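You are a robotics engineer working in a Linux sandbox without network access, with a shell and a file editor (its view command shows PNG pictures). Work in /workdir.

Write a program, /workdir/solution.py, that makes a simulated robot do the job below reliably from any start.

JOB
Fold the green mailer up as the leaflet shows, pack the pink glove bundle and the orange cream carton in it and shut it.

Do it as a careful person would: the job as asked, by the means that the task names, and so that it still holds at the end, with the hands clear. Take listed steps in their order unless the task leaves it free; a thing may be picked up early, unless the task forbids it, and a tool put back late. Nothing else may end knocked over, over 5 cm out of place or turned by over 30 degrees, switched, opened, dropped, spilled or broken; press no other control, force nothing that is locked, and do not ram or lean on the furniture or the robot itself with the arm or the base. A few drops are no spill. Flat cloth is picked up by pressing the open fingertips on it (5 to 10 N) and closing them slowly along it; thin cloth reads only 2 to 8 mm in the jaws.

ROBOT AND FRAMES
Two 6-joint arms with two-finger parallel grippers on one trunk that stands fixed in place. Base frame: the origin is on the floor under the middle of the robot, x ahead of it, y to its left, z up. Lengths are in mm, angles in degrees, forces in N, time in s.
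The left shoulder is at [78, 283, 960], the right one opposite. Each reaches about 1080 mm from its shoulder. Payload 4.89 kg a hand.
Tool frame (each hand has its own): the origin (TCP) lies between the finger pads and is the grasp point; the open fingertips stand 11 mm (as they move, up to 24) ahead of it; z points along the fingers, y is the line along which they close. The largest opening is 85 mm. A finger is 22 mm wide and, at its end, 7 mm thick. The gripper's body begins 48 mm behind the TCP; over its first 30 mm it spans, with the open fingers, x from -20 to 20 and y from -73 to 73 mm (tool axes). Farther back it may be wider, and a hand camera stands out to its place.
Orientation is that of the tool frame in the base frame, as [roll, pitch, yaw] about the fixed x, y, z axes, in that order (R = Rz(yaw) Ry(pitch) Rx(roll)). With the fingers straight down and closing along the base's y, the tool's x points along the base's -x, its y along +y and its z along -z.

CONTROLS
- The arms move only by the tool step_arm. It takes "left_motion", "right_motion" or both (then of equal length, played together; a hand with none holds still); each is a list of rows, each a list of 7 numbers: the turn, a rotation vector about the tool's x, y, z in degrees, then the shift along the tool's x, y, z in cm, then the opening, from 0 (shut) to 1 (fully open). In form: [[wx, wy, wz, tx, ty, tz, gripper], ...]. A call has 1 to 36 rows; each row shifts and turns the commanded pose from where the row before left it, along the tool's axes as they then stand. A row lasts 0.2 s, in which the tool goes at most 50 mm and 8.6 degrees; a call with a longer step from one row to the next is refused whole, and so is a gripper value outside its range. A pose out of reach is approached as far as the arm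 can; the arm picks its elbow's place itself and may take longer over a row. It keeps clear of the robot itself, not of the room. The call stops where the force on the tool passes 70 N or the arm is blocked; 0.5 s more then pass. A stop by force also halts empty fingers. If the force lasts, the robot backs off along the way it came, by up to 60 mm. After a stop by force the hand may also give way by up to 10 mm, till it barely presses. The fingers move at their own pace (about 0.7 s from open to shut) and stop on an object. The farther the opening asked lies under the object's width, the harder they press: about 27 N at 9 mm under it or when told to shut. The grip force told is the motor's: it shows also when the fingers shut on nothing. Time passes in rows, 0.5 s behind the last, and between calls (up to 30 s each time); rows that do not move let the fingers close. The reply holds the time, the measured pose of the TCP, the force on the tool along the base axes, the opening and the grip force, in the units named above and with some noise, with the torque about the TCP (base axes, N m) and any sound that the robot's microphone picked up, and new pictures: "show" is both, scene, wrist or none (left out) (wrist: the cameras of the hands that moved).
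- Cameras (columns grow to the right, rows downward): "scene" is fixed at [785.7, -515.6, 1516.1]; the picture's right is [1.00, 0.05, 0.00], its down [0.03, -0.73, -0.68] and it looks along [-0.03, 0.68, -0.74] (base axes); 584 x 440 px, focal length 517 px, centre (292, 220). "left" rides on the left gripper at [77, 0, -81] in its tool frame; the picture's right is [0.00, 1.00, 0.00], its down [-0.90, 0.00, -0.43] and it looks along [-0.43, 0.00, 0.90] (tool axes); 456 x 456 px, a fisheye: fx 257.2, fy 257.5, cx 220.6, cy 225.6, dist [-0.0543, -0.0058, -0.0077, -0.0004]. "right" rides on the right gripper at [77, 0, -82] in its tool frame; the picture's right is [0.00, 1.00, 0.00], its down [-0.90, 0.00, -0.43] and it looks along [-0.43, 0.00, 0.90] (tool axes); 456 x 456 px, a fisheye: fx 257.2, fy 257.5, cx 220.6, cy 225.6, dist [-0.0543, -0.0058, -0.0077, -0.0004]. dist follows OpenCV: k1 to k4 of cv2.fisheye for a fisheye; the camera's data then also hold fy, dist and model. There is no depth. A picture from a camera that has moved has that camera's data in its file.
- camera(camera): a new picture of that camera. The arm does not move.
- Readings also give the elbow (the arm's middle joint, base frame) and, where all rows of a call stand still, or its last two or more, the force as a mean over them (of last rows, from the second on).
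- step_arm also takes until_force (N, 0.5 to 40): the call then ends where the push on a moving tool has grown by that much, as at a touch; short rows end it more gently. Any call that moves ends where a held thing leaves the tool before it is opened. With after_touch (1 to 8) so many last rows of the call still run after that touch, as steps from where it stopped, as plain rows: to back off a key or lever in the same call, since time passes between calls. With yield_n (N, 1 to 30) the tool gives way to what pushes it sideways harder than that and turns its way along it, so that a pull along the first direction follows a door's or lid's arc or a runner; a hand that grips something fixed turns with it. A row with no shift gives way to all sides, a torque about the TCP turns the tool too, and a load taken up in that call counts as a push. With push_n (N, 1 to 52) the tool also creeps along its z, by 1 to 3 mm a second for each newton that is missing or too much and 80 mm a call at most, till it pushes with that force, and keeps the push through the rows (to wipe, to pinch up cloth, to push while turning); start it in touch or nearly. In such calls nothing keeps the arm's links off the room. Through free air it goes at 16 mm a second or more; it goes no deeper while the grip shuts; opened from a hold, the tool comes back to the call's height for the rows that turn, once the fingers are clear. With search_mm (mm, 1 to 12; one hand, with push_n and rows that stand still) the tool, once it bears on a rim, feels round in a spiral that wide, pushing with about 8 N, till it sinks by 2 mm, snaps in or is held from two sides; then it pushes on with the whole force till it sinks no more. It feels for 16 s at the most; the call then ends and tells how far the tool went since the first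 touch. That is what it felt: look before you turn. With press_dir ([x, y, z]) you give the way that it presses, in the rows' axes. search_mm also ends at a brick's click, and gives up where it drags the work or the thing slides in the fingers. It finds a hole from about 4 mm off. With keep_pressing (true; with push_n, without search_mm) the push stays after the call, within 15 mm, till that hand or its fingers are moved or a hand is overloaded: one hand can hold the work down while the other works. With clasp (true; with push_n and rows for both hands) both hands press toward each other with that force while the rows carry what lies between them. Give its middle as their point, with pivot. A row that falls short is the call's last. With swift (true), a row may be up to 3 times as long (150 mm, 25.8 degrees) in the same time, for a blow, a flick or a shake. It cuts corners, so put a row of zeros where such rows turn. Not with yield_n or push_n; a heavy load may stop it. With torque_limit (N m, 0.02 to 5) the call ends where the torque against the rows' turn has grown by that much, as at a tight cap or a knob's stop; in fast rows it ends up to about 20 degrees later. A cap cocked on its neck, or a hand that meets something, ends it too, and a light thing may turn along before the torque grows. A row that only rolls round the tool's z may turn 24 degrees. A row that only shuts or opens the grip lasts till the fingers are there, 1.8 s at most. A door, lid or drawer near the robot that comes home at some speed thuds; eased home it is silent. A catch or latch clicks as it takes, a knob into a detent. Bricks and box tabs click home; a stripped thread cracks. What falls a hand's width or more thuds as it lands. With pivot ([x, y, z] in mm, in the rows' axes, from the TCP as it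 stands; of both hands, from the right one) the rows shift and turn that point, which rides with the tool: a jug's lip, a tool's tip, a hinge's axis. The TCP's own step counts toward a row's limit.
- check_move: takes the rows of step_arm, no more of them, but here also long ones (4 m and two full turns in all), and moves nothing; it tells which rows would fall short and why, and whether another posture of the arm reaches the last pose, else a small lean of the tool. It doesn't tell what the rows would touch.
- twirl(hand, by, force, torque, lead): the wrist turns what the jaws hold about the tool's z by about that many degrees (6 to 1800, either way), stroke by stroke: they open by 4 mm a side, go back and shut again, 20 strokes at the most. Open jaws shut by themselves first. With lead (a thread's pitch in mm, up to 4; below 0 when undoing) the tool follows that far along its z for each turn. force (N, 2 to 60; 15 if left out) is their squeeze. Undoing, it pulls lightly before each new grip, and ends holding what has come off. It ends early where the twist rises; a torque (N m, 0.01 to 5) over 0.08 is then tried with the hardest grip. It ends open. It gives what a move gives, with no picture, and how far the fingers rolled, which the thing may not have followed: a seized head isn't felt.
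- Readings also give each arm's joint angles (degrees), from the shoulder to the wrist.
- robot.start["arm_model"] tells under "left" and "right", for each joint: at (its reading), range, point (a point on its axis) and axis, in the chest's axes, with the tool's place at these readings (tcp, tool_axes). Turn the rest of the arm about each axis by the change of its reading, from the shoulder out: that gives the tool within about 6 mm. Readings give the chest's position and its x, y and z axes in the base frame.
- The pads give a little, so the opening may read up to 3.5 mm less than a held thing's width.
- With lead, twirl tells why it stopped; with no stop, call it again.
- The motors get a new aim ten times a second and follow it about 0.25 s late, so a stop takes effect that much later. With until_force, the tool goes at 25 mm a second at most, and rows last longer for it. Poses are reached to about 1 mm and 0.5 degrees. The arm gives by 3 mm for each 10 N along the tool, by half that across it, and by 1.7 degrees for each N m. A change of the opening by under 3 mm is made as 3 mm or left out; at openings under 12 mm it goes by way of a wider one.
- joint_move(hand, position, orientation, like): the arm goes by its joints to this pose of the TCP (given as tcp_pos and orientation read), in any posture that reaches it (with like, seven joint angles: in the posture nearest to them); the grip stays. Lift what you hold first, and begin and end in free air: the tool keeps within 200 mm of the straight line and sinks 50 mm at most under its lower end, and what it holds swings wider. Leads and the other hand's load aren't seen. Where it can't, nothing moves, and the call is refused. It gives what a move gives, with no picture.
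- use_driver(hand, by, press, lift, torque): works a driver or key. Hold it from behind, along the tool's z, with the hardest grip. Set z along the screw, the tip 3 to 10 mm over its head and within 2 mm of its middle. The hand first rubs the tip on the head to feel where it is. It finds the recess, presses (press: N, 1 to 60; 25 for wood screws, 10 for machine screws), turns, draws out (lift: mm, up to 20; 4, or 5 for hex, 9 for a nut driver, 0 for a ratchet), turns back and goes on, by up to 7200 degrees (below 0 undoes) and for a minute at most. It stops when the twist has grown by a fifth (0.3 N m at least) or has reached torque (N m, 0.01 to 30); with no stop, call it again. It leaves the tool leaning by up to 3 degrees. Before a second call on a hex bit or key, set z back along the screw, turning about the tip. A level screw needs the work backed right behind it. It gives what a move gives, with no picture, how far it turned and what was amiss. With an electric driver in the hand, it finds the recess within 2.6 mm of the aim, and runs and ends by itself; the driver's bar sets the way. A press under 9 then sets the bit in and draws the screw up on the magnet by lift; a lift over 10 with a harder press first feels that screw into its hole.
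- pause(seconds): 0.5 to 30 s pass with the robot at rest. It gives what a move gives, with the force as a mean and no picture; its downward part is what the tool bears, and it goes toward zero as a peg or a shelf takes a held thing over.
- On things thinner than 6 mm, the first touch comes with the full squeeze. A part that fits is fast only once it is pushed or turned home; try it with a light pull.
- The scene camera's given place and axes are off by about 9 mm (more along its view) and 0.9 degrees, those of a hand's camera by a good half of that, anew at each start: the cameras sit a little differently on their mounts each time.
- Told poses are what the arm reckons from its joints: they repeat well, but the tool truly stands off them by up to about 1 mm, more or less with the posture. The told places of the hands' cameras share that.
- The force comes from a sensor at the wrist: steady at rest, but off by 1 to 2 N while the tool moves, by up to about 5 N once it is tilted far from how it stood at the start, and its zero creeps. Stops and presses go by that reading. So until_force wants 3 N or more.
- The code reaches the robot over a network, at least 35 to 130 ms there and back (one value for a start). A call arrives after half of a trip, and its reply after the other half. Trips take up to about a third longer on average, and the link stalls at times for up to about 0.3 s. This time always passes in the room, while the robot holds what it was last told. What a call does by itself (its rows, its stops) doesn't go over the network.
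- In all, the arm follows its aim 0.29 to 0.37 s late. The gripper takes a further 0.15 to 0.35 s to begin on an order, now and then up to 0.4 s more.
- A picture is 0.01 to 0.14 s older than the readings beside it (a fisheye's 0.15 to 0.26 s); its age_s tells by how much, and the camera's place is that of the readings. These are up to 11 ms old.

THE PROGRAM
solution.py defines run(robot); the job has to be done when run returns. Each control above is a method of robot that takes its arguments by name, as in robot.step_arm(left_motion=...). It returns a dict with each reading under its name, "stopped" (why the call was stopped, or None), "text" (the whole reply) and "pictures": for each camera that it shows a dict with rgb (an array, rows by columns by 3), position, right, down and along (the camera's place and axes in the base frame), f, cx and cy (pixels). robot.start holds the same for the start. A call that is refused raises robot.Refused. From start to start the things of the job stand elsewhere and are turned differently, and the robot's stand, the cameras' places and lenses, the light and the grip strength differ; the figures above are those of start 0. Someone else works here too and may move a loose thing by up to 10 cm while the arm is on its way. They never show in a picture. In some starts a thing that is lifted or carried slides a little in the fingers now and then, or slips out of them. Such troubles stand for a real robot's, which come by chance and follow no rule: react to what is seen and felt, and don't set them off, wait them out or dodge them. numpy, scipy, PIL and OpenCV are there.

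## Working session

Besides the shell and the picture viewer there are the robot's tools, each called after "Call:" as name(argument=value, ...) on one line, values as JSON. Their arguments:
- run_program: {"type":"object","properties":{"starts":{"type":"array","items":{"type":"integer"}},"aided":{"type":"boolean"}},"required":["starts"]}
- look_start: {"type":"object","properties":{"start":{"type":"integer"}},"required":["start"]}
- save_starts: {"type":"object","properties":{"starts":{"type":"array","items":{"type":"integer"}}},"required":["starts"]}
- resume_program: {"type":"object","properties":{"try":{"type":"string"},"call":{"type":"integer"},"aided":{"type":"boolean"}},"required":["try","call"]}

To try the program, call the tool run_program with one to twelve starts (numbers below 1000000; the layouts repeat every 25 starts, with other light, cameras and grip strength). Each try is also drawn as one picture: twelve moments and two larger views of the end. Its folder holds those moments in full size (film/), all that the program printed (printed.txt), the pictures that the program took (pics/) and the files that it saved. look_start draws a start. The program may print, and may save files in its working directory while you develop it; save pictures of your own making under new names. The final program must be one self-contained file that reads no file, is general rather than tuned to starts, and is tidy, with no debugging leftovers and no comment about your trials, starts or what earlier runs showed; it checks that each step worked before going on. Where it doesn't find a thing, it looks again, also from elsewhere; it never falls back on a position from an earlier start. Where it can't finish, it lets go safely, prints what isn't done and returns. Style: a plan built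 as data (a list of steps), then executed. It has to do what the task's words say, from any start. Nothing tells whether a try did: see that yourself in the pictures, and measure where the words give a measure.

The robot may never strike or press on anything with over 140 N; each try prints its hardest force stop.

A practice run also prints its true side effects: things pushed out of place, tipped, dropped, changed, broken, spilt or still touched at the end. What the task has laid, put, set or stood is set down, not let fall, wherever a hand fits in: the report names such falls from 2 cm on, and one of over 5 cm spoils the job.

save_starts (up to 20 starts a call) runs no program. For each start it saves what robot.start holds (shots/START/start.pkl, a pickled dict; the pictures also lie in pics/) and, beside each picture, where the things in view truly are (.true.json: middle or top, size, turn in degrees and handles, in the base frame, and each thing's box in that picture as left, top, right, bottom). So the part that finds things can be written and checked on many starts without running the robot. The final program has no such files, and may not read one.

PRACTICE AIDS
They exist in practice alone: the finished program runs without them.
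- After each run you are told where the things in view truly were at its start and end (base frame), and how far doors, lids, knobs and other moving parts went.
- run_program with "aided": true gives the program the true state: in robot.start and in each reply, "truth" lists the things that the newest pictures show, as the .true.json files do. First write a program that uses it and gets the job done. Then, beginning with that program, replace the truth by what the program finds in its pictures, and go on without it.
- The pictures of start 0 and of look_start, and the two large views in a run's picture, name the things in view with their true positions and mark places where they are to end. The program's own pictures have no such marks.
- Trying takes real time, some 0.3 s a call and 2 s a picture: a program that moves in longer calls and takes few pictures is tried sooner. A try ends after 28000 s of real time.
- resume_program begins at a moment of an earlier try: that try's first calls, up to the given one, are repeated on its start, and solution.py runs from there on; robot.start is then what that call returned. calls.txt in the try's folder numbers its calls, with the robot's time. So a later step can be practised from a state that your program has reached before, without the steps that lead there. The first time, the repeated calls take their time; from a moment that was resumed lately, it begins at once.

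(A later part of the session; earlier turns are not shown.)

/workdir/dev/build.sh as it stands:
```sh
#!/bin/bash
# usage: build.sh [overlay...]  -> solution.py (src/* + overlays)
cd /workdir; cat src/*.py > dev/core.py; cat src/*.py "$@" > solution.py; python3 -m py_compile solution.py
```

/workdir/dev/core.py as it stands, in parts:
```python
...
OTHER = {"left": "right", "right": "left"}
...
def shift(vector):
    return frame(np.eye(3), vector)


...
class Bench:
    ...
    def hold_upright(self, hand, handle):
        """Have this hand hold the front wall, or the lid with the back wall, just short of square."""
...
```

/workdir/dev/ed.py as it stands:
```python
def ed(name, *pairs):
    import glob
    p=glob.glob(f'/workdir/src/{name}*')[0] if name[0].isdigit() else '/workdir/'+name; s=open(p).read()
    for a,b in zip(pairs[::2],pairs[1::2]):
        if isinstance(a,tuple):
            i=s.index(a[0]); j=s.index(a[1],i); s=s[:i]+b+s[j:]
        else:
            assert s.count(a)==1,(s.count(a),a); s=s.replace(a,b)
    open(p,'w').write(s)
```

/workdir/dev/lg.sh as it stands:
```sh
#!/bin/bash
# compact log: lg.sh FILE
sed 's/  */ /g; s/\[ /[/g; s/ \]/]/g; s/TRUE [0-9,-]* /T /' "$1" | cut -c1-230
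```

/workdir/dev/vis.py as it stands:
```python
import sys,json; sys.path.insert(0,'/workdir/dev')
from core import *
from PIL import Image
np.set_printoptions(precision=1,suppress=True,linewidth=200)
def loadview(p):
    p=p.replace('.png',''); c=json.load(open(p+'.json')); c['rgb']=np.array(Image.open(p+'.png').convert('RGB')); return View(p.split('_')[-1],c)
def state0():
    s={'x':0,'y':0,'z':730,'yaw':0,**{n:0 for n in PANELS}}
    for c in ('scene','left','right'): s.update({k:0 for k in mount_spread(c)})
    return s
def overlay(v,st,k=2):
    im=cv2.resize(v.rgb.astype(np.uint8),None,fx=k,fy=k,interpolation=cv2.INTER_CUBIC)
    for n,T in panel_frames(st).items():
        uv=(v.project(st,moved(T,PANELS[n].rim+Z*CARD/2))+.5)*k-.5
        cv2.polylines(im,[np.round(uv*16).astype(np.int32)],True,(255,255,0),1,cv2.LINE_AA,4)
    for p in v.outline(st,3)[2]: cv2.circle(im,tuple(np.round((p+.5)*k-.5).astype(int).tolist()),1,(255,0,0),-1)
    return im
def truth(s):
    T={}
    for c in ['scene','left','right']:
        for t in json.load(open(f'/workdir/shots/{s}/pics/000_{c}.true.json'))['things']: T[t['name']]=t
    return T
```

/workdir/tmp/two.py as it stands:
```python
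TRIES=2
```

```bash
cd /workdir && grep -n -i "chest" dev/sim.py | cut -c1-260; dev/lg.sh tmp/sim/22/log.txt | sed -n 30,48p
```

```text
121:                if ((p[:,0]<230)&(abs(p[:,1])<600)&(p[:,2]<865)).any(): s.hits[h+':CHEST']=1
[109] seen 494.9,-19.2,729.8 y0.1 fw=87.0 bw=86.9 misfit 0.000 0.036 0.000 T y0 t0 bw=87 fw=90
== [109] t=215 #3 raise the back wall
[112] right back ear pushed r p[25. -73.4 43.2] e[-0.5 -0.3 -0.1] F[-1.9 -0.4 -0.] w-0.0 oF[1.7 0.3 1.4] T y0 t0 bw=88 fw=90 rbe=154
[118] seen 494.8,-19.0,729.8 y0.1 rbe=88.5 fw=87.0 bw=86.9 misfit 0.000 0.037 0.000 T y0 t0 bw=87 fw=90 rbe=94
== [118] t=240 #4 fold in the right back ear
 !! [119] HIT left:knuckle~left lid wing
[125] seen 494.7,-18.5,729.8 y0.1 fw=86.4 bw=72.0 misfit 0.000 0.001 0.000 T y0 t0 bw=72 fw=90 rbe=94
[128] pinched r p[-60.1 -43.9 58.5] e[0. 0. -0.] F[2.1 0.8 0.1] w2.1 oF[0. 0. 0.] 
[132] seen 494.5,-18.3,729.8 y0.1 fw=84.4 bw=71.0 misfit 0.000 0.000 0.009 T y0 t0 bw=72 fw=87 rbe=94
[135] left front ear pushed l p[-34.8 76. 44.4] e[0.5 0.2 0.1] F[1.2 1.3 -0.] w-0.0 oF[-1.3 -1.5 -0.2] T y0 t2 bw=68 fw=85 lfe=160 rbe=94
[141] seen 496.8,-18.3,729.8 y-0.5 lfe=35.2 fw=79.8 bw=64.2 misfit 0.001 0.007 0.038 T y0 t3 bw=66 fw=84 lfe=97 rbe=94
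XX [141] fold_in:1048 [-13.7 169.9 170.] [-61.1 -44.7 58.6]
>> Could not fold in the left front ear: the left front ear does not stay in
[151] seen 494.5,-17.1,729.8 y0.2 fw=87.7 bw=71.6 misfit 0.000 0.000 0.001 T y0 t0 bw=72 fw=90 lfe=97 rbe=94
[157] seen 494.5,-17.1,729.8 y0.2 lfe=86.7 fw=87.8 bw=71.6 misfit 0.000 0.000 0.001 T y0 t0 bw=72 fw=90 lfe=97 rbe=94
[161] seen 494.5,-17.1,729.8 y0.2 fw=87.3 bw=72.0 misfit 0.000 0.001 0.000 T y0 t0 bw=72 fw=90 lfe=97 rbe=94
[164] pinched r p[-59.2 -43.9 58.6] e[0. 0. -0.] F[-6.2 -1.2 -1.3] w2.1 oF[0. 0. 0.] 
[168] seen 494.4,-16.9,729.8 y0.2 fw=84.4 bw=71.2 misfit 0.000 0.000 0.007 T y0 t0 bw=72 fw=87 lfe=97 rbe=94
[171] left front ear pushed l p[-34.9 76. 44.3] e[0.4 0.2 0.] F[1. 1.2 -0.1] w-0.0 oF[-0.4 -1.4 0.] T y0 t2 bw=68 fw=85 lfe=161 rbe=94
```

```bash
cd /workdir && PYTHONPATH=dev python3 - <<'EOF'
from ed import ed
ed('60','''    bench.hold_upright(OTHER[hand], handle)
''','''    if bench.state[name] > 70:
        return
    bench.hold_upright(OTHER[hand], handle)
''',
'''    hands.heard = ""
    for force''','''    for force''',
'''    outward, start = shift(s * 35''','''    hands.heard = ""
    outward, start = shift(s * 35''')
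EOF
sed -i "s/p\[:,0\]<230)&(abs(p\[:,1\])<600)&(p\[:,2\]<865)/p[:,0]<200)\&(abs(p[:,1])<600)\&(p[:,2]<835)/" dev/sim.py
dev/build.sh dev/aid.py tmp/two.py
```

```text
(no output)
```

Call:
run_program(starts=[22,4,17], aided=true)

```text
start 22: the program ran to its end; ended at 136 s after 95 calls; force stops 0; side effects: none; picture: runs/027_start22/film.png
truly, at the start (base frame, mm): green mailer middle [484.0, -318.0, 731.0], turned -84.0 degrees; pink glove bundle middle [469.0, -625.0, 743.0], turned -90.0 degrees; green mailer inside top [488.0, -317.0, 733.0], turned -84.0 degrees; orange cream carton middle [609.0, -625.0, 743.0], turned -90.0 degrees; green mailer right wall top middle [501.0, -472.0, 731.0], turned to 0.0 degrees (shut 90.0, open 0.0); green mailer right inner wall middle [505.0, -506.0, 731.0], turned to 0.0 degrees (shut 90.0, open 0.0); green mailer right outer wall middle [497.0, -437.0, 731.0], turned to -0.0 degrees (shut 90.0, open 0.0); green mailer right front ear middle [410.0, -437.0, 731.0], turned to -0.0 degrees (shut 90.0, open 0.0); green mailer left inner wall middle [463.0, -130.0, 731.0], turned to 0.0 degrees (shut 90.0, open 0.0); green mailer left wall top middle [467.0, -164.0, 731.0], turned to 0.0 degrees (shut 90.0, open 0.0); green mailer right back ear middle [582.0, -417.0, 731.0], turned to 0.0 degrees (shut 90.0, open 0.0); green mailer left outer wall middle [470.0, -198.0, 731.0], turned to -0.0 degrees (shut 90.0, open 0.0); small blue tray middle [539.0, -625.0, 734.0], turned -90.0 degrees; green mailer left back ear middle [558.0, -199.0, 731.0], turned to 0.0 degrees (shut 90.0, open 0.0); green mailer front wall middle [397.0, -328.0, 731.0], turned to 0.0 degrees (shut 90.0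, open 0.0); green mailer left front ear middle [385.0, -218.0, 731.0], turned to -0.0 degrees (shut 90.0, open 0.0)
truly, at the end (base frame, mm): green mailer middle [404.0, -263.0, 732.0], turned -134.0 degrees; pink glove bundle middle [469.0, -625.0, 743.0], turned -90.0 degrees; green mailer inside top [406.0, -266.0, 733.0], turned -134.0 degrees; orange cream carton middle [609.0, -625.0, 743.0], turned -90.0 degrees; green mailer right back ear middle [390.0, -402.0, 732.0], turned to 0.1 degrees (shut 90.0, open 0.0); green mailer left front ear middle [417.0, -124.0, 732.0], turned to 0.1 degrees (shut 90.0, open 0.0); green mailer right lid wing middle [460.0, -456.0, 732.0], turned to 0.0 degrees (shut 90.0, open 0.0); green mailer right outer wall middle [320.0, -350.0, 732.0], turned to 0.0 degrees (shut 90.0, open 0.0); green mailer right wall top middle [296.0, -375.0, 732.0], turned to 0.0 degrees (shut 90.0, open 0.0); green mailer front wall middle [340.0, -202.0, 732.0], turned to 0.1 degrees (shut 90.0, open 0.0); green mailer left outer wall middle [487.0, -176.0, 732.0], turned to 0.0 degrees (shut 90.0, open 0.0); green mailer right inner wall middle [273.0, -400.0, 732.0], turned to -0.0 degrees (shut 90.0, open 0.0); green mailer left wall top middle [511.0, -151.0, 732.0], turned to -0.0 degrees (shut 90.0, open 0.0); green mailer back wall middle [467.0, -324.0, 731.0], turned to -0.0 degrees (shut 90.0, open 0.0); green mailer left inner wall middle [534.0, -126.0, 732.0], turned to -0.0 degrees (shut 90.0, open 0.0); green mailer lid middle [529.0, -384.0, 732.0], turned to 0.0 degrees (shut 90.0, open 0.0)
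truly, parts that move: green mailer right wall top turns from 90 (shut) to 0 (open) degrees: 0 at the start, 0 to 0 on the way, 0 at the end; green mailer right inner wall turns from 90 (shut) to 0 (open) degrees: 0 at the start, 0 to 0 on the way, -0 at the end; green mailer right outer wall turns from 90 (shut) to 0 (open) degrees: -0 at the start, -0 to -0 on the way, 0 at the end; green mailer right front ear turns from 90 (shut) to 0 (open) degrees: -0 at the start, -0 to -0 on the way, 0 at the end; green mailer left inner wall turns from 90 (shut) to 0 (open) degrees: 0 at the start, 0 to 0 on the way, -0 at the end; green mailer left wall top turns from 90 (shut) to 0 (open) degrees: 0 at the start, 0 to 0 on the way, -0 at the end; green mailer right back ear turns from 90 (shut) to 0 (open) degrees: 0 at the start, 0 to 0.1 on the way, 0.1 at the end; green mailer left outer wall turns from 90 (shut) to 0 (open) degrees: -0 at the start, -0 to -0 on the way, 0 at the end
Could not raise the front wall: a hand fell short of its aim
Could not raise the front wall: a hand fell short of its aim
Not done: raise the front wall; slide the mailer to where both hands reach it; raise the back wall; fold in the right back ear; fold in the left front ear; fold in the right front ear; fold in the left back ear; roll the left side over; roll the right side over; fold in the right lid wing; fold in the left lid wing; crease the tuck flap; pack the pink glove bundle; pack the orange cream carton; shut the lid

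start 4: the program ran to its end; ended at 920 s after 498 calls; force stops 0; side effects: none; picture: runs/027_start4/film.png
truly, at the start (base frame, mm): green mailer middle [752.0, 133.0, 731.0], turned -41.0 degrees; pink glove bundle middle [985.0, -108.0, 743.0], turned -153.0 degrees; green mailer inside top [755.0, 136.0, 733.0], turned -41.0 degrees; orange cream carton middle [1049.0, -232.0, 743.0], turned -153.0 degrees; green mailer left inner wall middle [609.0, 256.0, 731.0], turned to 0.0 degrees (shut 90.0, open 0.0); green mailer left wall top middle [635.0, 234.0, 731.0], turned to 0.0 degrees (shut 90.0, open 0.0); green mailer left back ear middle [725.0, 270.0, 731.0], turned to 0.0 degrees (shut 90.0, open 0.0); green mailer left outer wall middle [661.0, 211.0, 731.0], turned to -0.0 degrees (shut 90.0, open 0.0); green mailer left lid wing middle [790.0, 331.0, 731.0], turned to 0.0 degrees (shut 90.0, open 0.0); green mailer left front ear middle [612.0, 139.0, 731.0], turned to -0.0 degrees (shut 90.0, open 0.0); green mailer back wall middle [809.0, 200.0, 731.0], turned to -0.0 degrees (shut 90.0, open 0.0); green mailer lid middle [866.0, 265.0, 731.0], turned to -0.0 degrees (shut 90.0, open 0.0); green mailer front wall middle [695.0, 66.0, 731.0], turned to 0.0 degrees (shut 90.0, open 0.0); green mailer tuck flap middle [920.0, 328.0, 731.0], turned to -0.0 degrees (shut 90.0, open 0.0); green mailer right back ear middle [892.0, 127.0, 731.0], turned to 0.0 degrees (shut 90.0, open 0.0); green mailer right lid wing middle [942.0, 200.0, 731.0], turned to 0.0 degrees (shut 90.0, open 0.0)
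truly, at the end (base frame, mm): green mailer right wall top middle [646.0, 84.0, 795.0], turned to 94.2 degrees (shut 90.0, open 0.0); green mailer left wall top middle [652.0, 254.0, 795.0], turned to 93.5 degrees (shut 90.0, open 0.0); green mailer right outer wall middle [645.0, 80.0, 764.0], turned to 89.6 degrees (shut 90.0, open 0.0); green mailer left outer wall middle [651.0, 257.0, 764.0], turned to 89.6 degrees (shut 90.0, open 0.0); green mailer right lid wing middle [647.0, 93.0, 770.0], turned to 93.4 degrees (shut 90.0, open 0.0); green mailer left lid wing middle [652.0, 246.0, 770.0], turned to 90.3 degrees (shut 90.0, open 0.0); green mailer right inner wall middle [645.0, 88.0, 764.0], turned to 85.2 degrees (shut 90.0, open 0.0); green mailer left inner wall middle [651.0, 250.0, 764.0], turned to 85.8 degrees (shut 90.0, open 0.0); green mailer left front ear middle [573.0, 276.0, 759.0], turned to -39.7 degrees (shut 90.0, open 0.0); green mailer right front ear middle [565.0, 68.0, 759.0], turned to -39.9 degrees (shut 90.0, open 0.0); green mailer lid middle [649.0, 169.0, 793.0], turned to 91.2 degrees (shut 90.0, open 0.0); green mailer front wall middle [584.0, 171.0, 764.0], turned to 76.5 degrees (shut 90.0, open 0.0); green mailer back wall middle [704.0, 167.0, 763.0], turned to 91.1 degrees (shut 90.0, open 0.0); small blue tray middle [979.0, -181.0, 734.0], turned -153.0 degrees
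truly, parts that move: green mailer left inner wall turns from 90 (shut) to 0 (open) degrees: 0 at the start, 0 to 110.4 on the way, 85.8 at the end; green mailer left wall top turns from 90 (shut) to 0 (open) degrees: 0 at the start, 0 to 96 on the way, 93.5 at the end; green mailer left back ear turns from 90 (shut) to 0 (open) degrees: 0 at the start, -2.2 to 155 on the way, 89.5 at the end; green mailer left outer wall turns from 90 (shut) to 0 (open) degrees: -0 at the start, -0 to 89.9 on the way, 89.6 at the end; green mailer left lid wing turns from 90 (shut) to 0 (open) degrees: 0 at the start, -0.2 to 151.7 on the way, 90.3 at the end; green mailer left front ear turns from 90 (shut) to 0 (open) degrees: -0 at the start, -50.5 to -0 on the way, -39.7 at the end; green mailer back wall turns from 90 (shut) to 0 (open) degrees: -0 at the start, -0 to 136.1 on the way, 91.1 at the end; green mailer lid turns from 90 (shut) to 0 (open) degrees: -0 at the start, -44.6 to 91.2 on the way, 91.2 at the end
Could not roll the right side over: the right wall is not doubled over between the fingers
The mailer is folded, packed and shut.

start 17: the program ran to its end; ended at 877 s after 483 calls; force stops 0; side effects: none; picture: runs/027_start17/film.png
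truly, at the start (base frame, mm): green mailer middle [740.0, 288.0, 731.0], turned -47.0 degrees; pink glove bundle middle [915.0, 31.0, 743.0], turned -45.0 degrees; green mailer inside top [743.0, 291.0, 733.0], turned -47.0 degrees; orange cream carton middle [1014.0, 130.0, 743.0], turned -45.0 degrees; green mailer left inner wall middle [611.0, 426.0, 731.0], turned to 0.0 degrees (shut 90.0, open 0.0); green mailer left wall top middle [634.0, 401.0, 731.0], turned to 0.0 degrees (shut 90.0, open 0.0); green mailer left back ear middle [728.0, 427.0, 731.0], turned to 0.0 degrees (shut 90.0, open 0.0); green mailer left outer wall middle [658.0, 375.0, 731.0], turned to -0.0 degrees (shut 90.0, open 0.0); green mailer left lid wing middle [799.0, 480.0, 731.0], turned to 0.0 degrees (shut 90.0, open 0.0); green mailer left front ear middle [601.0, 309.0, 731.0], turned to -0.0 degrees (shut 90.0, open 0.0); green mailer back wall middle [804.0, 348.0, 731.0], turned to -0.0 degrees (shut 90.0, open 0.0); green mailer lid middle [867.0, 407.0, 731.0], turned to -0.0 degrees (shut 90.0, open 0.0); green mailer front wall middle [676.0, 228.0, 731.0], turned to 0.0 degrees (shut 90.0, open 0.0); green mailer tuck flap middle [928.0, 463.0, 731.0], turned to -0.0 degrees (shut 90.0, open 0.0)
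truly, at the end (base frame, mm): green mailer right wall top middle [673.0, 171.0, 794.0], turned to 91.5 degrees (shut 90.0, open 0.0); green mailer left wall top middle [681.0, 341.0, 794.0], turned to 93.3 degrees (shut 90.0, open 0.0); green mailer right outer wall middle [673.0, 168.0, 763.0], turned to 89.6 degrees (shut 90.0, open 0.0); green mailer left outer wall middle [681.0, 345.0, 763.0], turned to 89.6 degrees (shut 90.0, open 0.0); green mailer right lid wing middle [675.0, 180.0, 769.0], turned to 92.4 degrees (shut 90.0, open 0.0); green mailer left lid wing middle [682.0, 332.0, 769.0], turned to 91.4 degrees (shut 90.0, open 0.0); green mailer right inner wall middle [673.0, 175.0, 763.0], turned to 87.9 degrees (shut 90.0, open 0.0); green mailer left inner wall middle [681.0, 337.0, 763.0], turned to 86.0 degrees (shut 90.0, open 0.0); green mailer lid middle [677.0, 256.0, 792.0], turned to 91.4 degrees (shut 90.0, open 0.0); green mailer front wall middle [620.0, 259.0, 763.0], turned to 89.4 degrees (shut 90.0, open 0.0); green mailer back wall middle [733.0, 254.0, 763.0], turned to 91.0 degrees (shut 90.0, open 0.0); small blue tray middle [932.0, 61.0, 734.0], turned -44.0 degrees
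truly, parts that move: green mailer left inner wall turns from 90 (shut) to 0 (open) degrees: 0 at the start, 0 to 102.5 on the way, 86 at the end; green mailer left wall top turns from 90 (shut) to 0 (open) degrees: 0 at the start, 0 to 97.1 on the way, 93.3 at the end; green mailer left back ear turns from 90 (shut) to 0 (open) degrees: 0 at the start, -2.2 to 155.2 on the way, 89.5 at the end; green mailer left outer wall turns from 90 (shut) to 0 (open) degrees: -0 at the start, -0 to 90.5 on the way, 89.6 at the end; green mailer left lid wing turns from 90 (shut) to 0 (open) degrees: 0 at the start, 0 to 153.4 on the way, 91.4 at the end; green mailer left front ear turns from 90 (shut) to 0 (open) degrees: -0 at the start, -20.8 to 156.9 on the way, 89.5 at the end; green mailer back wall turns from 90 (shut) to 0 (open) degrees: -0 at the start, -0 to 136 on the way, 91 at the end; green mailer lid turns from 90 (shut) to 0 (open) degrees: -0 at the start, -44.8 to 91.4 on the way, 91.4 at the end
Could not roll the left side over: the left wall is not doubled over between the fingers
The mailer is folded, packed and shut.
```

```bash
cd /workdir && dev/lg.sh runs/027_start22/log.txt | sed -n 4,14p; echo; dev/lg.sh runs/027_start4/log.txt | grep -v "^\[.*pinched" | sed -n '9,16p;29,60p' | sed 's/misfit/m/; s/,728.7//'
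```

```text
[20] seen 484.0,-318.0,729.3 y6.4 misfit 0.001 1.000 0.003 T y6 t0 
 [24] stopped stopped in row 3 (right hand): the held thing left the tool; the commanded pose is now the measured one
[29] seen 407.8,-271.1,729.3 y-24.7 misfit 0.000 1.000 0.002 T y-25 t0 
[33] seen 407.4,-271.0,729.3 y-24.7 misfit 0.000 1.000 0.003 T y-25 t0 
 [37] stopped stopped in row 3 (right hand): the held thing left the tool; the commanded pose is now the measured one
[42] seen 402.7,-261.8,729.3 y-44.0 misfit 0.000 1.000 0.002 T y-44 t0 
[46] seen 402.4,-261.8,729.3 y-43.9 misfit 0.000 1.000 0.002 T y-44 t0 
[50] seen 402.9,-261.8,729.3 y-44.0 misfit 0.000 1.000 0.003 T y-44 t0 
[52] holding r p[30. -44.3 24.6] e[0. 0. 0.] F[-3.1 -1.9 28.1] w0.0 oF[0.6 0.1 -0.3] [-0.7 -0.1 -2.8] 
XX [53] move:586<go:592<travel:617<travel:724<raise_front_wall:925 [-160.2 -36. 2.1] [30. -44.4 24.6]
>> Could not raise the front wall: a hand fell short of its aim

[39] holding l p[30. 44.2 25.3] e[0. 0. 0.] F[-4.2 6.1 29.] w0.0 oF[0.1 -0.5 -0.3] [0.1 0.1 -2.2] 
[43] front 140 r p[-35.3 -42.7 57.8] e[-1.2 -1.4 2.6] F[-4.6 1.4 3.1] w0.0 oF[-2.4 5.3 30.2] T y41 t0 fw=138 lfe=-6 rfe=-6
[48] seen 666.3,68.6,728.4 y40.7 fw=80.5 m 0.000 0.001 0.011 T y41 t0 fw=82
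[50] front 149 r p[-30.8 -43. 53.7] e[-1.3 -1.9 4.1] F[-8.3 -1.3 7.4] w0.0 oF[0.4 3.6 29.1] T y41 t0 fw=145 lfe=-21 rfe=-21
[55] seen 667.4,68.8,728.4 y41.2 fw=82.9 m 0.000 0.005 0.007 T y41 t0 fw=87 lfe=-12 rfe=-12
[57] front 155 r p[-28.5 -43.1 50.3] e[-1.7 -2.1 4.8] F[-9. -0.9 9.9] w0.0 oF[2.2 2.8 28.7] T y42 t0 fw=149 lfe=-34 rfe=-34
[62] seen 668.2,69.3,728.4 y41.8 fw=77.9 m 0.007 0.013 0.020 T y42 t0 fw=90 lfe=-24 rfe=-24
[64] front 156 r p[-27.9 -43.3 48.1] e[-1.4 -2.4 3.2] F[-7.4 -0.1 5.9] w0.0 oF[2.8 2.7 28.6] T y42 t0 fw=152 lfe=-47 rfe=-47
== [115] t=316 #3 raise the back wall
[118] right back ear pushed r p[24.9 -72.9 43.1] e[-0.5 0.2 -0.1] F[-0.3 -2.3 0.1] w0.0 oF[2. 1.9 3.3] T y-2 t0 bw=85 fw=89 l=2 rbe=158 rfe=-27
[124] seen 643.2,170.7,728.4 y-1.9 rbe=99.6 fw=89.1 bw=86.6 m 0.035 0.013 0.018 T y-2 t0 bw=85 rbe=94 rfe=-27
== [124] t=344 #4 fold in the right back ear
[131] seen 643.1,170.7,728.4 y-1.4 fw=88.4 bw=80.4 m 0.039 0.016 0.001 T y-1 t0 fw=89 lfe=-27 llw=4 rbe=94 rfe=-27
[138] seen 642.4,171.3,728.4 y-1.5 fw=86.8 bw=79.4 m 0.041 0.018 0.004 T y-1 t0 bw=78 fw=87 lfe=-27 llw=4 rbe=94 rfe=-27
[141] left front ear pushed l p[-33.3 76.4 41.8] e[0.5 0.6 -1.6] F[0.9 1. 0.2] w0.0 oF[1.3 -0.4 0.4] T y-1 t0 bw=76 fw=87 lfe=-28 llw=4 rbe=94 rfe=-27
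[147] seen 642.7,170.9,728.4 y-1.5 lfe=145.1 fw=87.4 bw=76.2 m 0.024 0.019 0.001 T y-1 t0 bw=75 fw=87 lfe=-28 llw=4 rbe=94 rfe=-27
== [147] t=385 #5 fold in the left front ear
[154] seen 642.2,171.3,728.4 y-1.5 fw=87.6 bw=75.9 m 0.021 0.002 0.017 T y-1 t0 fw=87 lfe=-28 llw=4 rbe=94 rfe=-27
[161] seen 641.8,171.1,728.4 y-1.8 fw=86.8 bw=75.9 m 0.021 0.002 0.015 T y-1 t0 bw=75 fw=87 lfe=-28 llw=4 rbe=94 rfe=-27
[164] right front ear pushed r p[-34.1 -75.7 42.7] e[-0.3 0.2 -0.7] F[1. -2.7 0.7] w0.0 oF[1. 0.5 -1.1] T y-2 t0 bw=74 fw=87 lfe=-28 rbe=94 rfe=-28
[170] seen 641.5,170.9,728.4 y-1.9 rfe=88.4 fw=87.1 bw=75.2 m 0.058 0.006 0.018 T y-2 t0 bw=74 fw=87 lfe=-28 llw=4 rbe=94 rfe=-28
== [170] t=427 #6 fold in the right front ear
[177] seen 641.0,170.7,728.4 y-1.8 fw=86.3 bw=75.2 m 0.041 0.017 0.005 T y-2 t0 fw=87 lfe=-28 llw=4 rbe=94
[184] seen 638.4,170.7,728.4 y-2.0 fw=86.5 bw=86.6 m 0.085 0.023 0.069 T y-2 t0 bw=85 lfe=-28 llw=4 l=2 rbe=94
[187] left back ear pushed l p[24.8 74. 42.6] e[-0.8 0.9 -0.8] F[-1.2 1.7 0.1] w0.0 oF[0.7 -4. 1.3] T y-2 t0 bw=84 fw=87 lbe=155 lfe=-28 llw=4 l=3 rbe=94
[193] seen 637.1,171.5,728.4 y-1.9 lbe=109.5 fw=86.3 bw=86.2 m 0.083 0.024 0.067 T y-2 t0 bw=84 lbe=92 lfe=-28 llw=4 l=2 rbe=94
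== [193] t=470 #7 fold in the left back ear
[196] tipped r p[68. -98.6 185.1] e[-1.2 -0.5 -0.8] F[-0.5 -2.8 1.1] w2.8 oF[1.5 0.9 0.1] T y-2 t11 bw=79 lfe=-28 llw=4 rbe=94
[204] squeeze l p[-15.8 86.3 50.1] e[-0.8 1.3 0.8] F[0.7 -2.9 4.9] w9.6 oF[0.2 2.5 -0.8] T y-2 t1 bw=85 fw=75 lbe=90 lfe=-37 liw=110 llw=4 low=90 lwt=70 l=2 rbe=94
 [208] heard: click, click
[209] pressed l p[16.3 85.8 39.1] e[0. 0. 0.] F[-2.2 -0.6 35.] w10.4 oF[0.7 0.4 0.3] T y-2 t1 bw=86 fw=76 lbe=90 lfe=-35 liw=86 llw=4 low=90 lwt=95 rbe=94
[215] seen 639.6,171.4,728.4 y-2.1 fw=74.1 bw=87.2 m 0.093 0.030 0.075 T y-2 t1 bw=88 lbe=90 lfe=-38 liw=86 llw=4 low=90 lwt=94 rbe=94
== [215] t=511 #8 roll the left side over
[222] seen 639.9,171.7,728.4 y-2.4 fw=75.5 bw=87.0 m 0.063 0.065 0.025 T y-2 t1 lbe=90 liw=86 llw=4 low=90 lwt=94 rbe=94 rfe=-27
[229] seen 639.8,172.3,728.4 y-2.8 fw=74.9 bw=87.2 m 0.062 0.028 0.025 T y-2 t1 bw=88 lbe=90 liw=86 llw=2 low=90 lwt=94 rbe=94
[232] tipped l p[64.9 96.6 165.5] e[0.2 0.7 -0.5] F[2.5 0.9 -0.5] w2.8 oF[0.8 -2.3 0.9] T y-2 t10 bw=88 fw=76 liw=86 llw=2 low=90 l=2 rfe=-27
[240] squeeze r p[-16.5 -85.3 50.5] e[-1.5 -0.3 1.2] F[-1.6 0.4 4.2] w19.6 oF[1.7 -2.4 3.8] T y-2 t1 bw=88 fw=76 lwt=94 rbe=89 rfe=-40 riw=82 row=89 rwt=85
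XX [240] roll_side:1098 [64.7 68.9 164.9] [-16.5 -85.3 50.5]
>> Could not roll the right side over: the right wall is not doubled over between the fingers
[251] seen 641.3,171.4,728.4 y-2.1 fw=75.3 bw=87.8 m 0.371 0.038 0.309 T y-2 t1 lbe=90 lfe=-37 liw=86 llw=4 low=90 lwt=94 rbe=90 rfe=-38 riw=100 row=90 rwt=79
```

View /workdir/runs/027_start17/film.png

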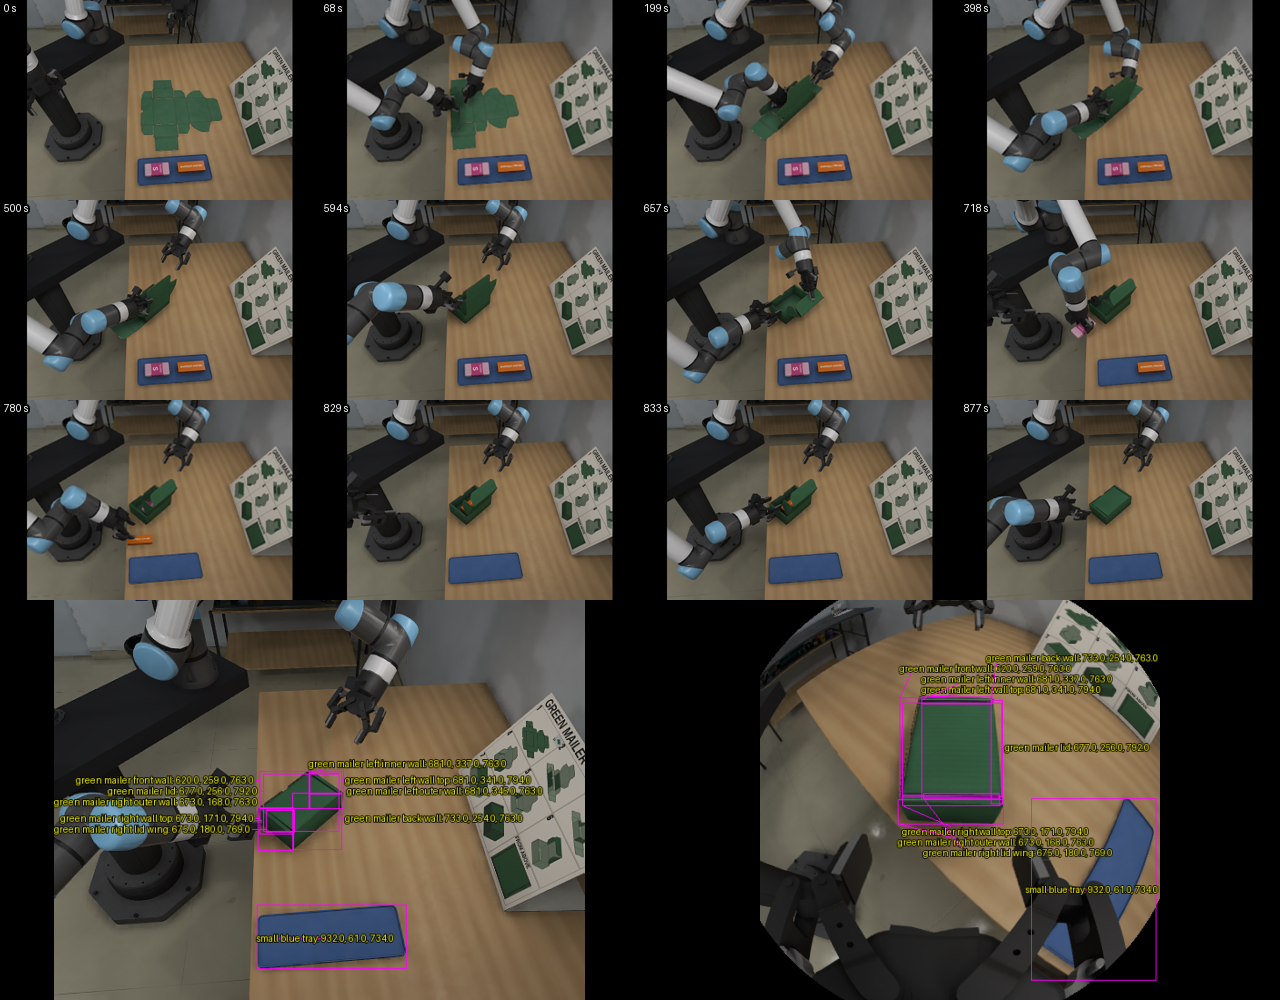

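```bash
cd /workdir && dev/lg.sh runs/027_start17/log.txt | grep -v "^\[.*pinched" | sed 's/misfit/m/; s/,7[23][0-9].[0-9] y/ y/' | awk '/front 1/{p=1} /#1 raise/{p=0} /#7 fold/{p=1} p' | cut -c1-200; grep -v camera runs/027_start22/calls.txt | sed -n '/^ *53/p' | cut -c1-400
```

```text
[39] front 140 r p[-34.5 -31.9 55.7] e[-0.8 -2.3 1.4] F[-7. -1.1 6.2] w0.0 oF[-5.8 3.6 31.] T y47 t0 fw=139 lfe=-8 rfe=-8
[44] seen 649.1,219.5 y46.7 fw=82.4 m 0.000 0.002 0.006 T y47 t0 fw=83
[46] front 147 r p[-31.6 -31.8 53.3] e[-1.2 -2.1 3.1] F[-9.3 -0.9 8.] w0.0 oF[-3.1 2.3 30.2] T y47 t0 fw=143 lfe=-18 rfe=-18
[51] seen 650.3,220.1 y47.0 fw=85.7 m 0.001 0.006 0.004 T y47 t0 fw=86 lfe=-9 rfe=-9
[57] seen 650.5,220.0 y46.9 fw=85.3 m 0.001 0.004 0.001 T y47 t0 fw=86 lfe=-9 rfe=-9
== [175] t=404 #7 fold in the left back ear
[178] tipped r p[66.7 -98.5 184.3] e[-0.5 -0.3 -1.6] F[-0.2 -2. 0.7] w3.3 oF[3. 1. -4.3] T y-2 t13 bw=77 lfe=93 llw=5 rbe=92
[186] squeeze l p[-13.4 84.6 50.6] e[1.6 -0.4 1.4] F[0.7 -5.4 3.7] w20.8 oF[-1. 3.9 0.4] T y-3 t1 bw=86 fw=86 lbe=89 lfe=89 liw=77 llw=5 low=89 lwt=88 rbe=92
XX [186] roll_side:1098 [-13.4 84.6 50.6] [66.5 -68.1 163.7]
>> Could not roll the left side over: the left wall is not doubled over between the fingers
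[197] seen 665.6,257.5 y-2.1 fw=86.9 bw=86.6 m 0.052 0.349 0.019 T y-2 t0 lbe=90 lfe=90 liw=102 llw=5 low=90 lwt=77 rbe=92 rfe=97
[203] seen 665.5,257.4 y-2.0 low=84.8 lwt=55.3 liw=109.6 fw=86.9 bw=86.6 m 0.000 0.005 0.000 T y-2 t0 lbe=90 lfe=90 liw=102 llw=5 low=90 lwt=77 rbe=92 rfe=97
[207] seen 665.9,258.3 y-2.2 fw=85.9 bw=86.9 m 0.000 0.007 0.001 T y-2 t0 lbe=90 lfe=90 liw=102 llw=5 low=90 lwt=77 rbe=92 rfe=97
[214] seen 664.8,258.4 y-2.5 fw=86.6 bw=86.6 m 0.000 0.007 0.017 T y-2 t0 bw=86 lfe=90 liw=102 llw=5 low=90 lwt=78 rbe=92 rfe=97
[225] squeeze l p[-13.7 85.9 49.2] e[1.3 0.9 0.] F[-0. -4.5 -0.6] w9.6 oF[-0.8 1.2 1.] T y-3 t0 bw=85 fw=86 lfe=90 liw=101 llw=5 low=90 lwt=80 rbe=92 rfe=97
 [227] heard: click, click
[230] pressed l p[17.9 86. 38.] e[0. 0. 0.] F[0.1 -3.5 34.3] w11.2 oF[0.5 2.9 1.2] T y-3 t0 bw=88 fw=88 lfe=90 liw=86 llw=5 low=90 lwt=95 rbe=92
[236] seen 666.6,258.3 y-2.8 fw=88.1 bw=87.6 m 0.000 0.009 0.038 T y-3 t0 bw=88 fw=88 lfe=90 liw=86 llw=5 low=90 lwt=94 rbe=92 rfe=97
== [236] t=500 #8 roll the left side over
[243] seen 667.1,258.3 y-2.8 fw=88.2 bw=87.4 m 0.000 0.012 0.001 T y-2 t0 lbe=90 liw=86 llw=5 low=90 lwt=94 rbe=92 rfe=97
[250] seen 667.5,259.1 y-3.0 fw=88.8 bw=87.2 m 0.000 0.029 0.000 T y-3 t0 bw=88 lbe=90 lfe=90 liw=86 llw=2 low=90 lwt=94 rbe=92 rfe=97
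[253] tipped l p[64.4 95.3 166.4] e[-0. -0.1 0.4] F[3.3 1.4 -5.9] w3.3 oF[-0.4 -1.6 0.9] T y-3 t9 bw=88 fw=88 llw=2 low=90 rbe=92 rfe=97
[261] squeeze r p[-19.6 -85.2 48.3] e[-0.4 -0.2 -0.5] F[-2.3 -3.7 4.2] w9.6 oF[4.4 4.1 -2.4] T y-3 t0 bw=89 fw=87 llw=2 lwt=94 rbe=90 rfe=90 riw=110 row=90 rwt=71
 [265] heard: click, click
[266] pressed r p[17.1 -84.2 38.7] e[0. 0. 0.] F[-2.6 -9. 33.9] w11.6 oF[3. 3.1 -4.3] T y-3 t0 bw=90 fw=89 llw=2 lwt=94 l=-2 rbe=90 rfe=90 riw=88 row=90 rwt=93
[272] seen 670.2,258.5 y-3.0 fw=90.1 bw=88.0 m 0.000 0.042 0.000 T y-3 t0 bw=90 llw=2 l=-2
== [272] t=556 #9 roll the right side over
[275] right lid wing pushed r p[28. -66.2 139.8] e[-0.1 -1.1 -0.9] F[-2.4 -4.8 0.9] w0.0 oF[3.8 2.9 -4.4] T y-2 t2 bw=90 llw=2 rlw=155
[281] seen 669.4,258.6 y-2.7 rlw=91.0 fw=90.1 bw=87.7 m 0.000 0.042 0.000 T y-3 t1 bw=90 llw=2 rlw=92
== [281] t=585 #10 fold in the right lid wing
[288] seen 669.6,258.8 y-2.8 fw=89.2 bw=89.3 m 0.000 0.005 0.002 T y-3 t0 bw=90 fw=89 llw=5 rlw=92
[295] seen 672.4,258.6 y-2.8 fw=88.2 bw=88.1 m 0.000 0.007 0.073 T y-3 t2 bw=90 llw=5 rlw=92
[298] left lid wing pushed l p[28.2 65. 140.7] e[0.4 -0.1 0.] F[0.7 2.8 -4.5] w0.0 oF[1. -4. 0.9] T y-3 t1 bw=90 fw=89 llw=153 rlw=92
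[304] seen 672.6,258.2 y-3.1 llw=90.4 fw=88.2 bw=88.1 m 0.001 0.007 0.073 T y-3 t1 bw=90 llw=92 rlw=92
== [304] t=629 #11 fold in the left lid wing
[310] seen 672.3,258.0 y-3.2 l=1.7 fw=90.0 bw=88.0 m 0.000 0.004 0.000 T y-3 t0 fw=90 llw=92 rlw=92
[314] seen 672.6,258.3 y-3.2 fw=89.8 bw=88.2 m 0.000 0.003 0.000 T y-3 t0 bw=90 fw=90 llw=92 rlw=92
[316] holding r p[-7.2 -102.9 82.5] e[0. 0. 0.] F[0.3 -2.2 19.7] w60.1 oF[1.7 0.5 -3.2] [0.8 -1.1 1.3] 
[320] seen 672.1,258.5 y-3.2 fw=90.4 bw=88.3 m 0.000 0.002 0.001 T y-3 t0 bw=90 fw=90 llw=92 rlw=92
[326] flap l p[109.7 25. 166.4] e[0.4 -0.3 1.1] F[-0.2 0.6 -0.1] w3.3 oF[0.6 -2.3 19.4] p(915,31,743 y45 t0) o(1014,130,743 y45 t0) T y-3 t0 bw=85 fw=90 llw=92 l=-45 rlw=92 tf=100
[335] seen 672.5,258.0 y-2.9 l=-17.6 tf=51.4 fw=89.9 bw=87.4 m 0.000 0.002 0.000 p(915,31,743 y45 t0) o(1014,130,743 y45 t0) T y-3 t0 llw=92 l=-22 rlw=92 tf=52
== [335] t=670 #12 crease the tuck flap
[338] seen 672.4,258.0 y-3.0 l=-17.5 fw=89.9 bw=87.3 m 0.000 0.002 0.000 p(915,31,743 y45 t0) o(1014,130,743 y45 t0) T y-3 t0 llw=92 l=-22 rlw=92 tf=52
[341] found r p[-1.7 -169.9 169.7] e[-0.2 -0.1 -0.3] F[-0.4 -2.2 0.6] w85.1 oF[0.9 0.1 -3.7] [251.4 -212.6 4.] 45 
[345] close look 0.89 r p[248.5 -216.2 72.5] e[0.4 -0.3 0.3] F[-0.3 -1.3 0.5] w75.9 oF[0.9 0.2 -3.6] [919.8 33.6 732.4] [25.9 -0. -96.6] p(915,31,743 y45 t0) o(1014,130,743 y45 t0) T y-3 t0 bw=90 fw=9
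[348] gripped r p[255.6 -215. 28.7] e[0. -0.4 1.5] F[0.1 -0.7 2.3] w52.1 oF[0.8 0.2 -4.] 17.1 
 [352] stopped stopped in row 10 (right hand): the force on the tool changed by as much as was asked; the commanded pose now 
[353] down r p[107.2 -172.1 24.7] e[0. 0. 0.] F[-0.2 -1.2 1.] w52.1 oF[1.2 0.2 -4.] 1.4755374909033208 p(771,80,739 y45 t0) o(1015,130,743 y46 t0) T y-3 t0 bw=90 llw=92 rlw=92
[358] seen 674.0,257.0 y-2.4 l=-16.2 fw=88.6 bw=86.8 m 0.000 0.002 0.026 p(771,80,739 y45 t0) o(1015,130,743 y46 t0) T y-3 t0 bw=90 llw=92 l=-22 rlw=92
[361] found r p[103.8 -172.5 105.8] e[-0.1 -0.2 0.1] F[-0.7 -1.1 0.6] w71.9 oF[1.1 0.1 -3.6] [108. -169.8 0.] 48 
[365] close look 0.89 l p[109.1 -169.7 69.6] e[1.1 0.2 0.6] F[-1.1 -0.7 0.] w76.6 oF[-0.2 -1.7 0.4] [772.2 81.8 728.4] [0. 0. -100.] p(771,80,739 y45 t0) o(1015,130,743 y46 t0) T y-3 t0 bw=90 fw=90 ll
[368] gripped l p[106.8 -170.8 24.5] e[1.3 0.1 0.5] F[-0.2 -1.5 -0.4] w52.8 oF[-0.3 -1.7 0.3] 17.6 
[373] seen 673.4,257.4 y-3.1 l=-16.0 fw=87.9 bw=86.9 m 0.000 0.006 0.001 p(707,54,819 y86 t0) o(1015,130,743 y46 t0) T y-3 t0 bw=90 fw=90 llw=92 l=-21 rlw=92 tf=52
 [376] stopped stopped in row 8 (left hand): the force on the tool changed by as much as was asked; the commanded pose now li
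[377] down l p[1.2 0.1 38.9] e[0. 0. 0.] F[-1.4 -0.7 -1.4] w52.8 oF[-0.6 -1.8 0.7] 12.20820996746761 p(676,260,753 y85 t1) o(1015,130,743 y46 t0) T y-3 t0 bw=88 fw=89 llw=92 l=-21 rlw=92
[384] seen 677.0,257.4 y-3.0 l=-16.5 fw=89.7 bw=86.4 m 0.000 0.002 0.000 p(678,260,742 y88 t0) o(1015,130,743 y46 t0) T y-3 t0 bw=89 fw=89 llw=91 l=-21 rlw=92 tf=52
[387] found r p[5.5 -359.8 359.9] e[-0.8 0.7 -0.1] F[-0.6 -2. 0.8] w85.1 oF[1.1 -0.1 -4.7] [1.4 -1. 2.7] 91 
== [387] t=739 #13 pack the pink glove bundle
[390] seen 676.9,257.4 y-3.0 l=-16.5 fw=89.8 bw=86.3 m 0.000 0.002 0.000 p(678,260,742 y88 t0) o(1015,130,743 y46 t0) T y-3 t0 bw=89 fw=89 llw=91 l=-21 rlw=92 tf=52
[393] found r p[5.5 -359.8 359.9] e[-0.8 0.7 -0.1] F[-0.6 -2. 0.8] w85.1 oF[1.1 -0.1 -4.7] [348.6 -116.2 4.] 48 
[398] nudging r p[256.6 -190.3 31.8] e[0. 0. 0.] F[-2.4 -3. 9.6] w0.0 oF[1.2 0.4 -3.2] [-1.7 -1.5 1.3] p(678,260,742 y88 t0) o(1015,130,743 y46 t0) T y-3 t0 bw=89 fw=89 llw=91 l=-21 rlw=92 tf=52
[400] nudged r p[223.3 -210.8 31.6] e[0. 0. 0.] F[3.9 1.4 8.1] w0.0 oF[0.8 0.2 -3.3] [-36. -20.2 1.1] p(678,260,742 y88 t0) o(981,111,743 y46 t0) T y-3 t0 bw=89 fw=89 llw=91 l=-21 rlw=92 tf=52
[404] close look 0.97 r p[297.9 -155.7 75.5] e[0.1 -0.4 0.4] F[-0.7 -2.4 1.7] w64.4 oF[1. 0.5 -3.8] [985.8 113.4 732.4] [61.6 -0. -78.8] p(678,260,742 y88 t0) o(981,111,743 y46 t0) T y-3 t0 bw=89 fw=8
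[407] close look 0.92 r p[293.1 -153.4 75.1] e[0.1 -0.2 0.] F[-0.9 -2.6 1.4] w64.4 oF[1.9 0.3 -3.8] [985.7 114.3 732.4] [61.6 -0. -78.8] p(678,260,742 y88 t0) o(981,111,743 y46 t0) T y-3 t0 bw=89 fw=8
[411] gripped r p[293.5 -152.7 30.8] e[0.5 -0.1 0.7] F[-0.8 -2.7 1.8] w39.3 oF[1.8 0.3 -3.9] 10.9 
[416] down r p[78.7 -190.3 26.9] e[0.4 0. 3.8] F[-1.2 -1.9 4.8] w39.3 oF[2.2 0. -3.9] 0.836568986160728 p(678,260,742 y88 t0) o(767,84,740 y45 t0) T y-3 t0 bw=89 llw=91 rlw=92
[421] seen 677.6,256.0 y-2.7 l=-13.9 fw=88.8 bw=84.8 m 0.000 0.002 0.000 p(678,260,742 y88 t0) o(767,84,739 y45 t0) T y-3 t0 llw=91 l=-21 rlw=92 tf=52
[424] found r p[76.5 -189.6 105.] e[0.1 -0.1 0.9] F[-0.9 -2.5 1.2] w59.7 oF[1.6 0.3 -4.] [99.9 -166.5 0.] 47 
[428] close look 0.75 l p[99. -166.6 72.2] e[-0.9 -0.1 0.5] F[-0.7 -0.5 -1.3] w64.0 oF[-0.2 -1.7 0.9] [758.8 76.2 728.4] [0. 0. -100.] p(678,260,742 y88 t0) o(767,84,739 y45 t0) T y-3 t0 bw=89 fw=89 l
[431] close look 0.97 l p[88.7 -175.9 71.8] e[-0.8 -0.2 0.1] F[-1.2 -0.6 -1.2] w64.0 oF[-0.5 -1.6 0.7] [766.9 84.1 728.4] [0. 0. -100.] p(678,260,742 y88 t0) o(767,84,739 y45 t0) T y-3 t0 bw=89 fw=89 
[434] close look 0.97 l p[96.6 -167.7 72.2] e[-0.7 -0.2 0.5] F[-0.4 -0.9 -0.7] w64.0 oF[-0.5 -1.6 0.7] [767.1 84. 728.4] [0. 0. -100.] p(678,260,742 y88 t0) o(767,84,739 y45 t0) T y-3 t0 bw=89 fw=89 l
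[438] gripped l p[96.5 -167.4 26.7] e[-0.9 0.1 0.] F[-0.8 -0.3 -0.3] w39.6 oF[-0.4 -1.6 0.7] 10.2 
[443] seen 677.8,256.9 y-3.0 l=-15.9 fw=87.8 bw=86.4 m 0.000 0.002 0.001 p(678,260,742 y88 t0) o(708,49,821 y88 t0) T y-3 t0 bw=89 fw=89 llw=91 l=-21 rlw=92 tf=52
 [446] stopped stopped in row 10 (left hand): the force on the tool changed by as much as was asked; the commanded pose now l
[447] down l p[0.5 -0.2 47.9] e[0. 0. 0.] F[-0.4 -1.4 -0.2] w39.6 oF[-0.6 -1.4 0.8] 0.5161091819066996 p(678,260,742 y88 t0) o(679,257,761 y88 t0) T y-3 t0 bw=89 fw=89 llw=91 l=-21 rlw=92 tf=52
[454] seen 677.1,257.3 y-3.0 l=-16.3 fw=89.9 bw=86.3 m 0.015 0.016 0.025 p(678,260,742 y88 t0) o(679,257,760 y88 t0) T y-3 t0 bw=89 fw=89 llw=91 l=-21 rlw=92 tf=52
[457] found r p[9.9 -362.2 360.7] e[0.3 -0.8 0.7] F[-0.5 -1.7 1.1] w85.1 oF[1.4 -0.3 -3.8] [1.6 -3.9 20.7] 91 
== [457] t=828 #14 pack the orange cream carton
[460] seen 677.1,257.2 y-3.0 l=-17.4 tf=52.4 fw=89.8 bw=86.9 m 0.015 0.016 0.025 p(678,260,742 y88 t0) o(679,257,760 y88 t0) T y-3 t0 bw=89 fw=89 llw=91 l=-21 rlw=92 tf=52
[464] seen 676.4,257.3 y-2.9 fw=89.4 bw=86.8 m 0.014 0.014 0.022 p(678,260,742 y88 t0) o(679,257,760 y88 t0) T y-3 t0 bw=89 fw=89 llw=91 l=-21 rlw=92 tf=52
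[466] holding r p[-9.2 -102.9 82.4] e[0. 0. 0.] F[-0.6 -2.4 20.7] w60.4 oF[1.3 -0.2 -4.2] [-1.2 -0.9 1.2] 
[470] lid 88 l p[-44. 0.4 91.6] e[-0.3 0.4 0.2] F[-2. -1.3 1.8] w38.0 oF[-0.1 -1.9 20.4] p(678,260,742 y88 t0) o(679,257,760 y88 t0) T y-3 t0 fw=89 llw=91 l=87 rlw=92 tf=92
[472] pressed l p[-43.4 0.2 85.3] e[0. 0. 0.] F[-0.1 -0.7 7.6] w38.9 oF[0.1 -2.3 20.4] p(678,260,742 y88 t0) o(679,257,760 y88 t0) T y-3 t0 fw=89 llw=91 l=91 rlw=92 tf=88
[477] seen 676.9,257.3 y-3.0 l=151.0 fw=88.7 bw=89.1 m 0.108 0.012 0.008 p(678,260,742 y88 t0) o(679,257,760 y88 t0) T y-3 t0 bw=91 fw=89 llw=91 l=91 rlw=92 tf=88
[483] seen 676.6,257.1 y-3.0 l=130.9 fw=89.4 bw=89.0 m 0.000 0.000 0.000 TRUE bw=91 fw=89 llw=91 l=91 rlw=92
== [483] t=877 #15 shut the lid
>> The mailer is folded, packed and shut.
53 76.2 s step_arm
```

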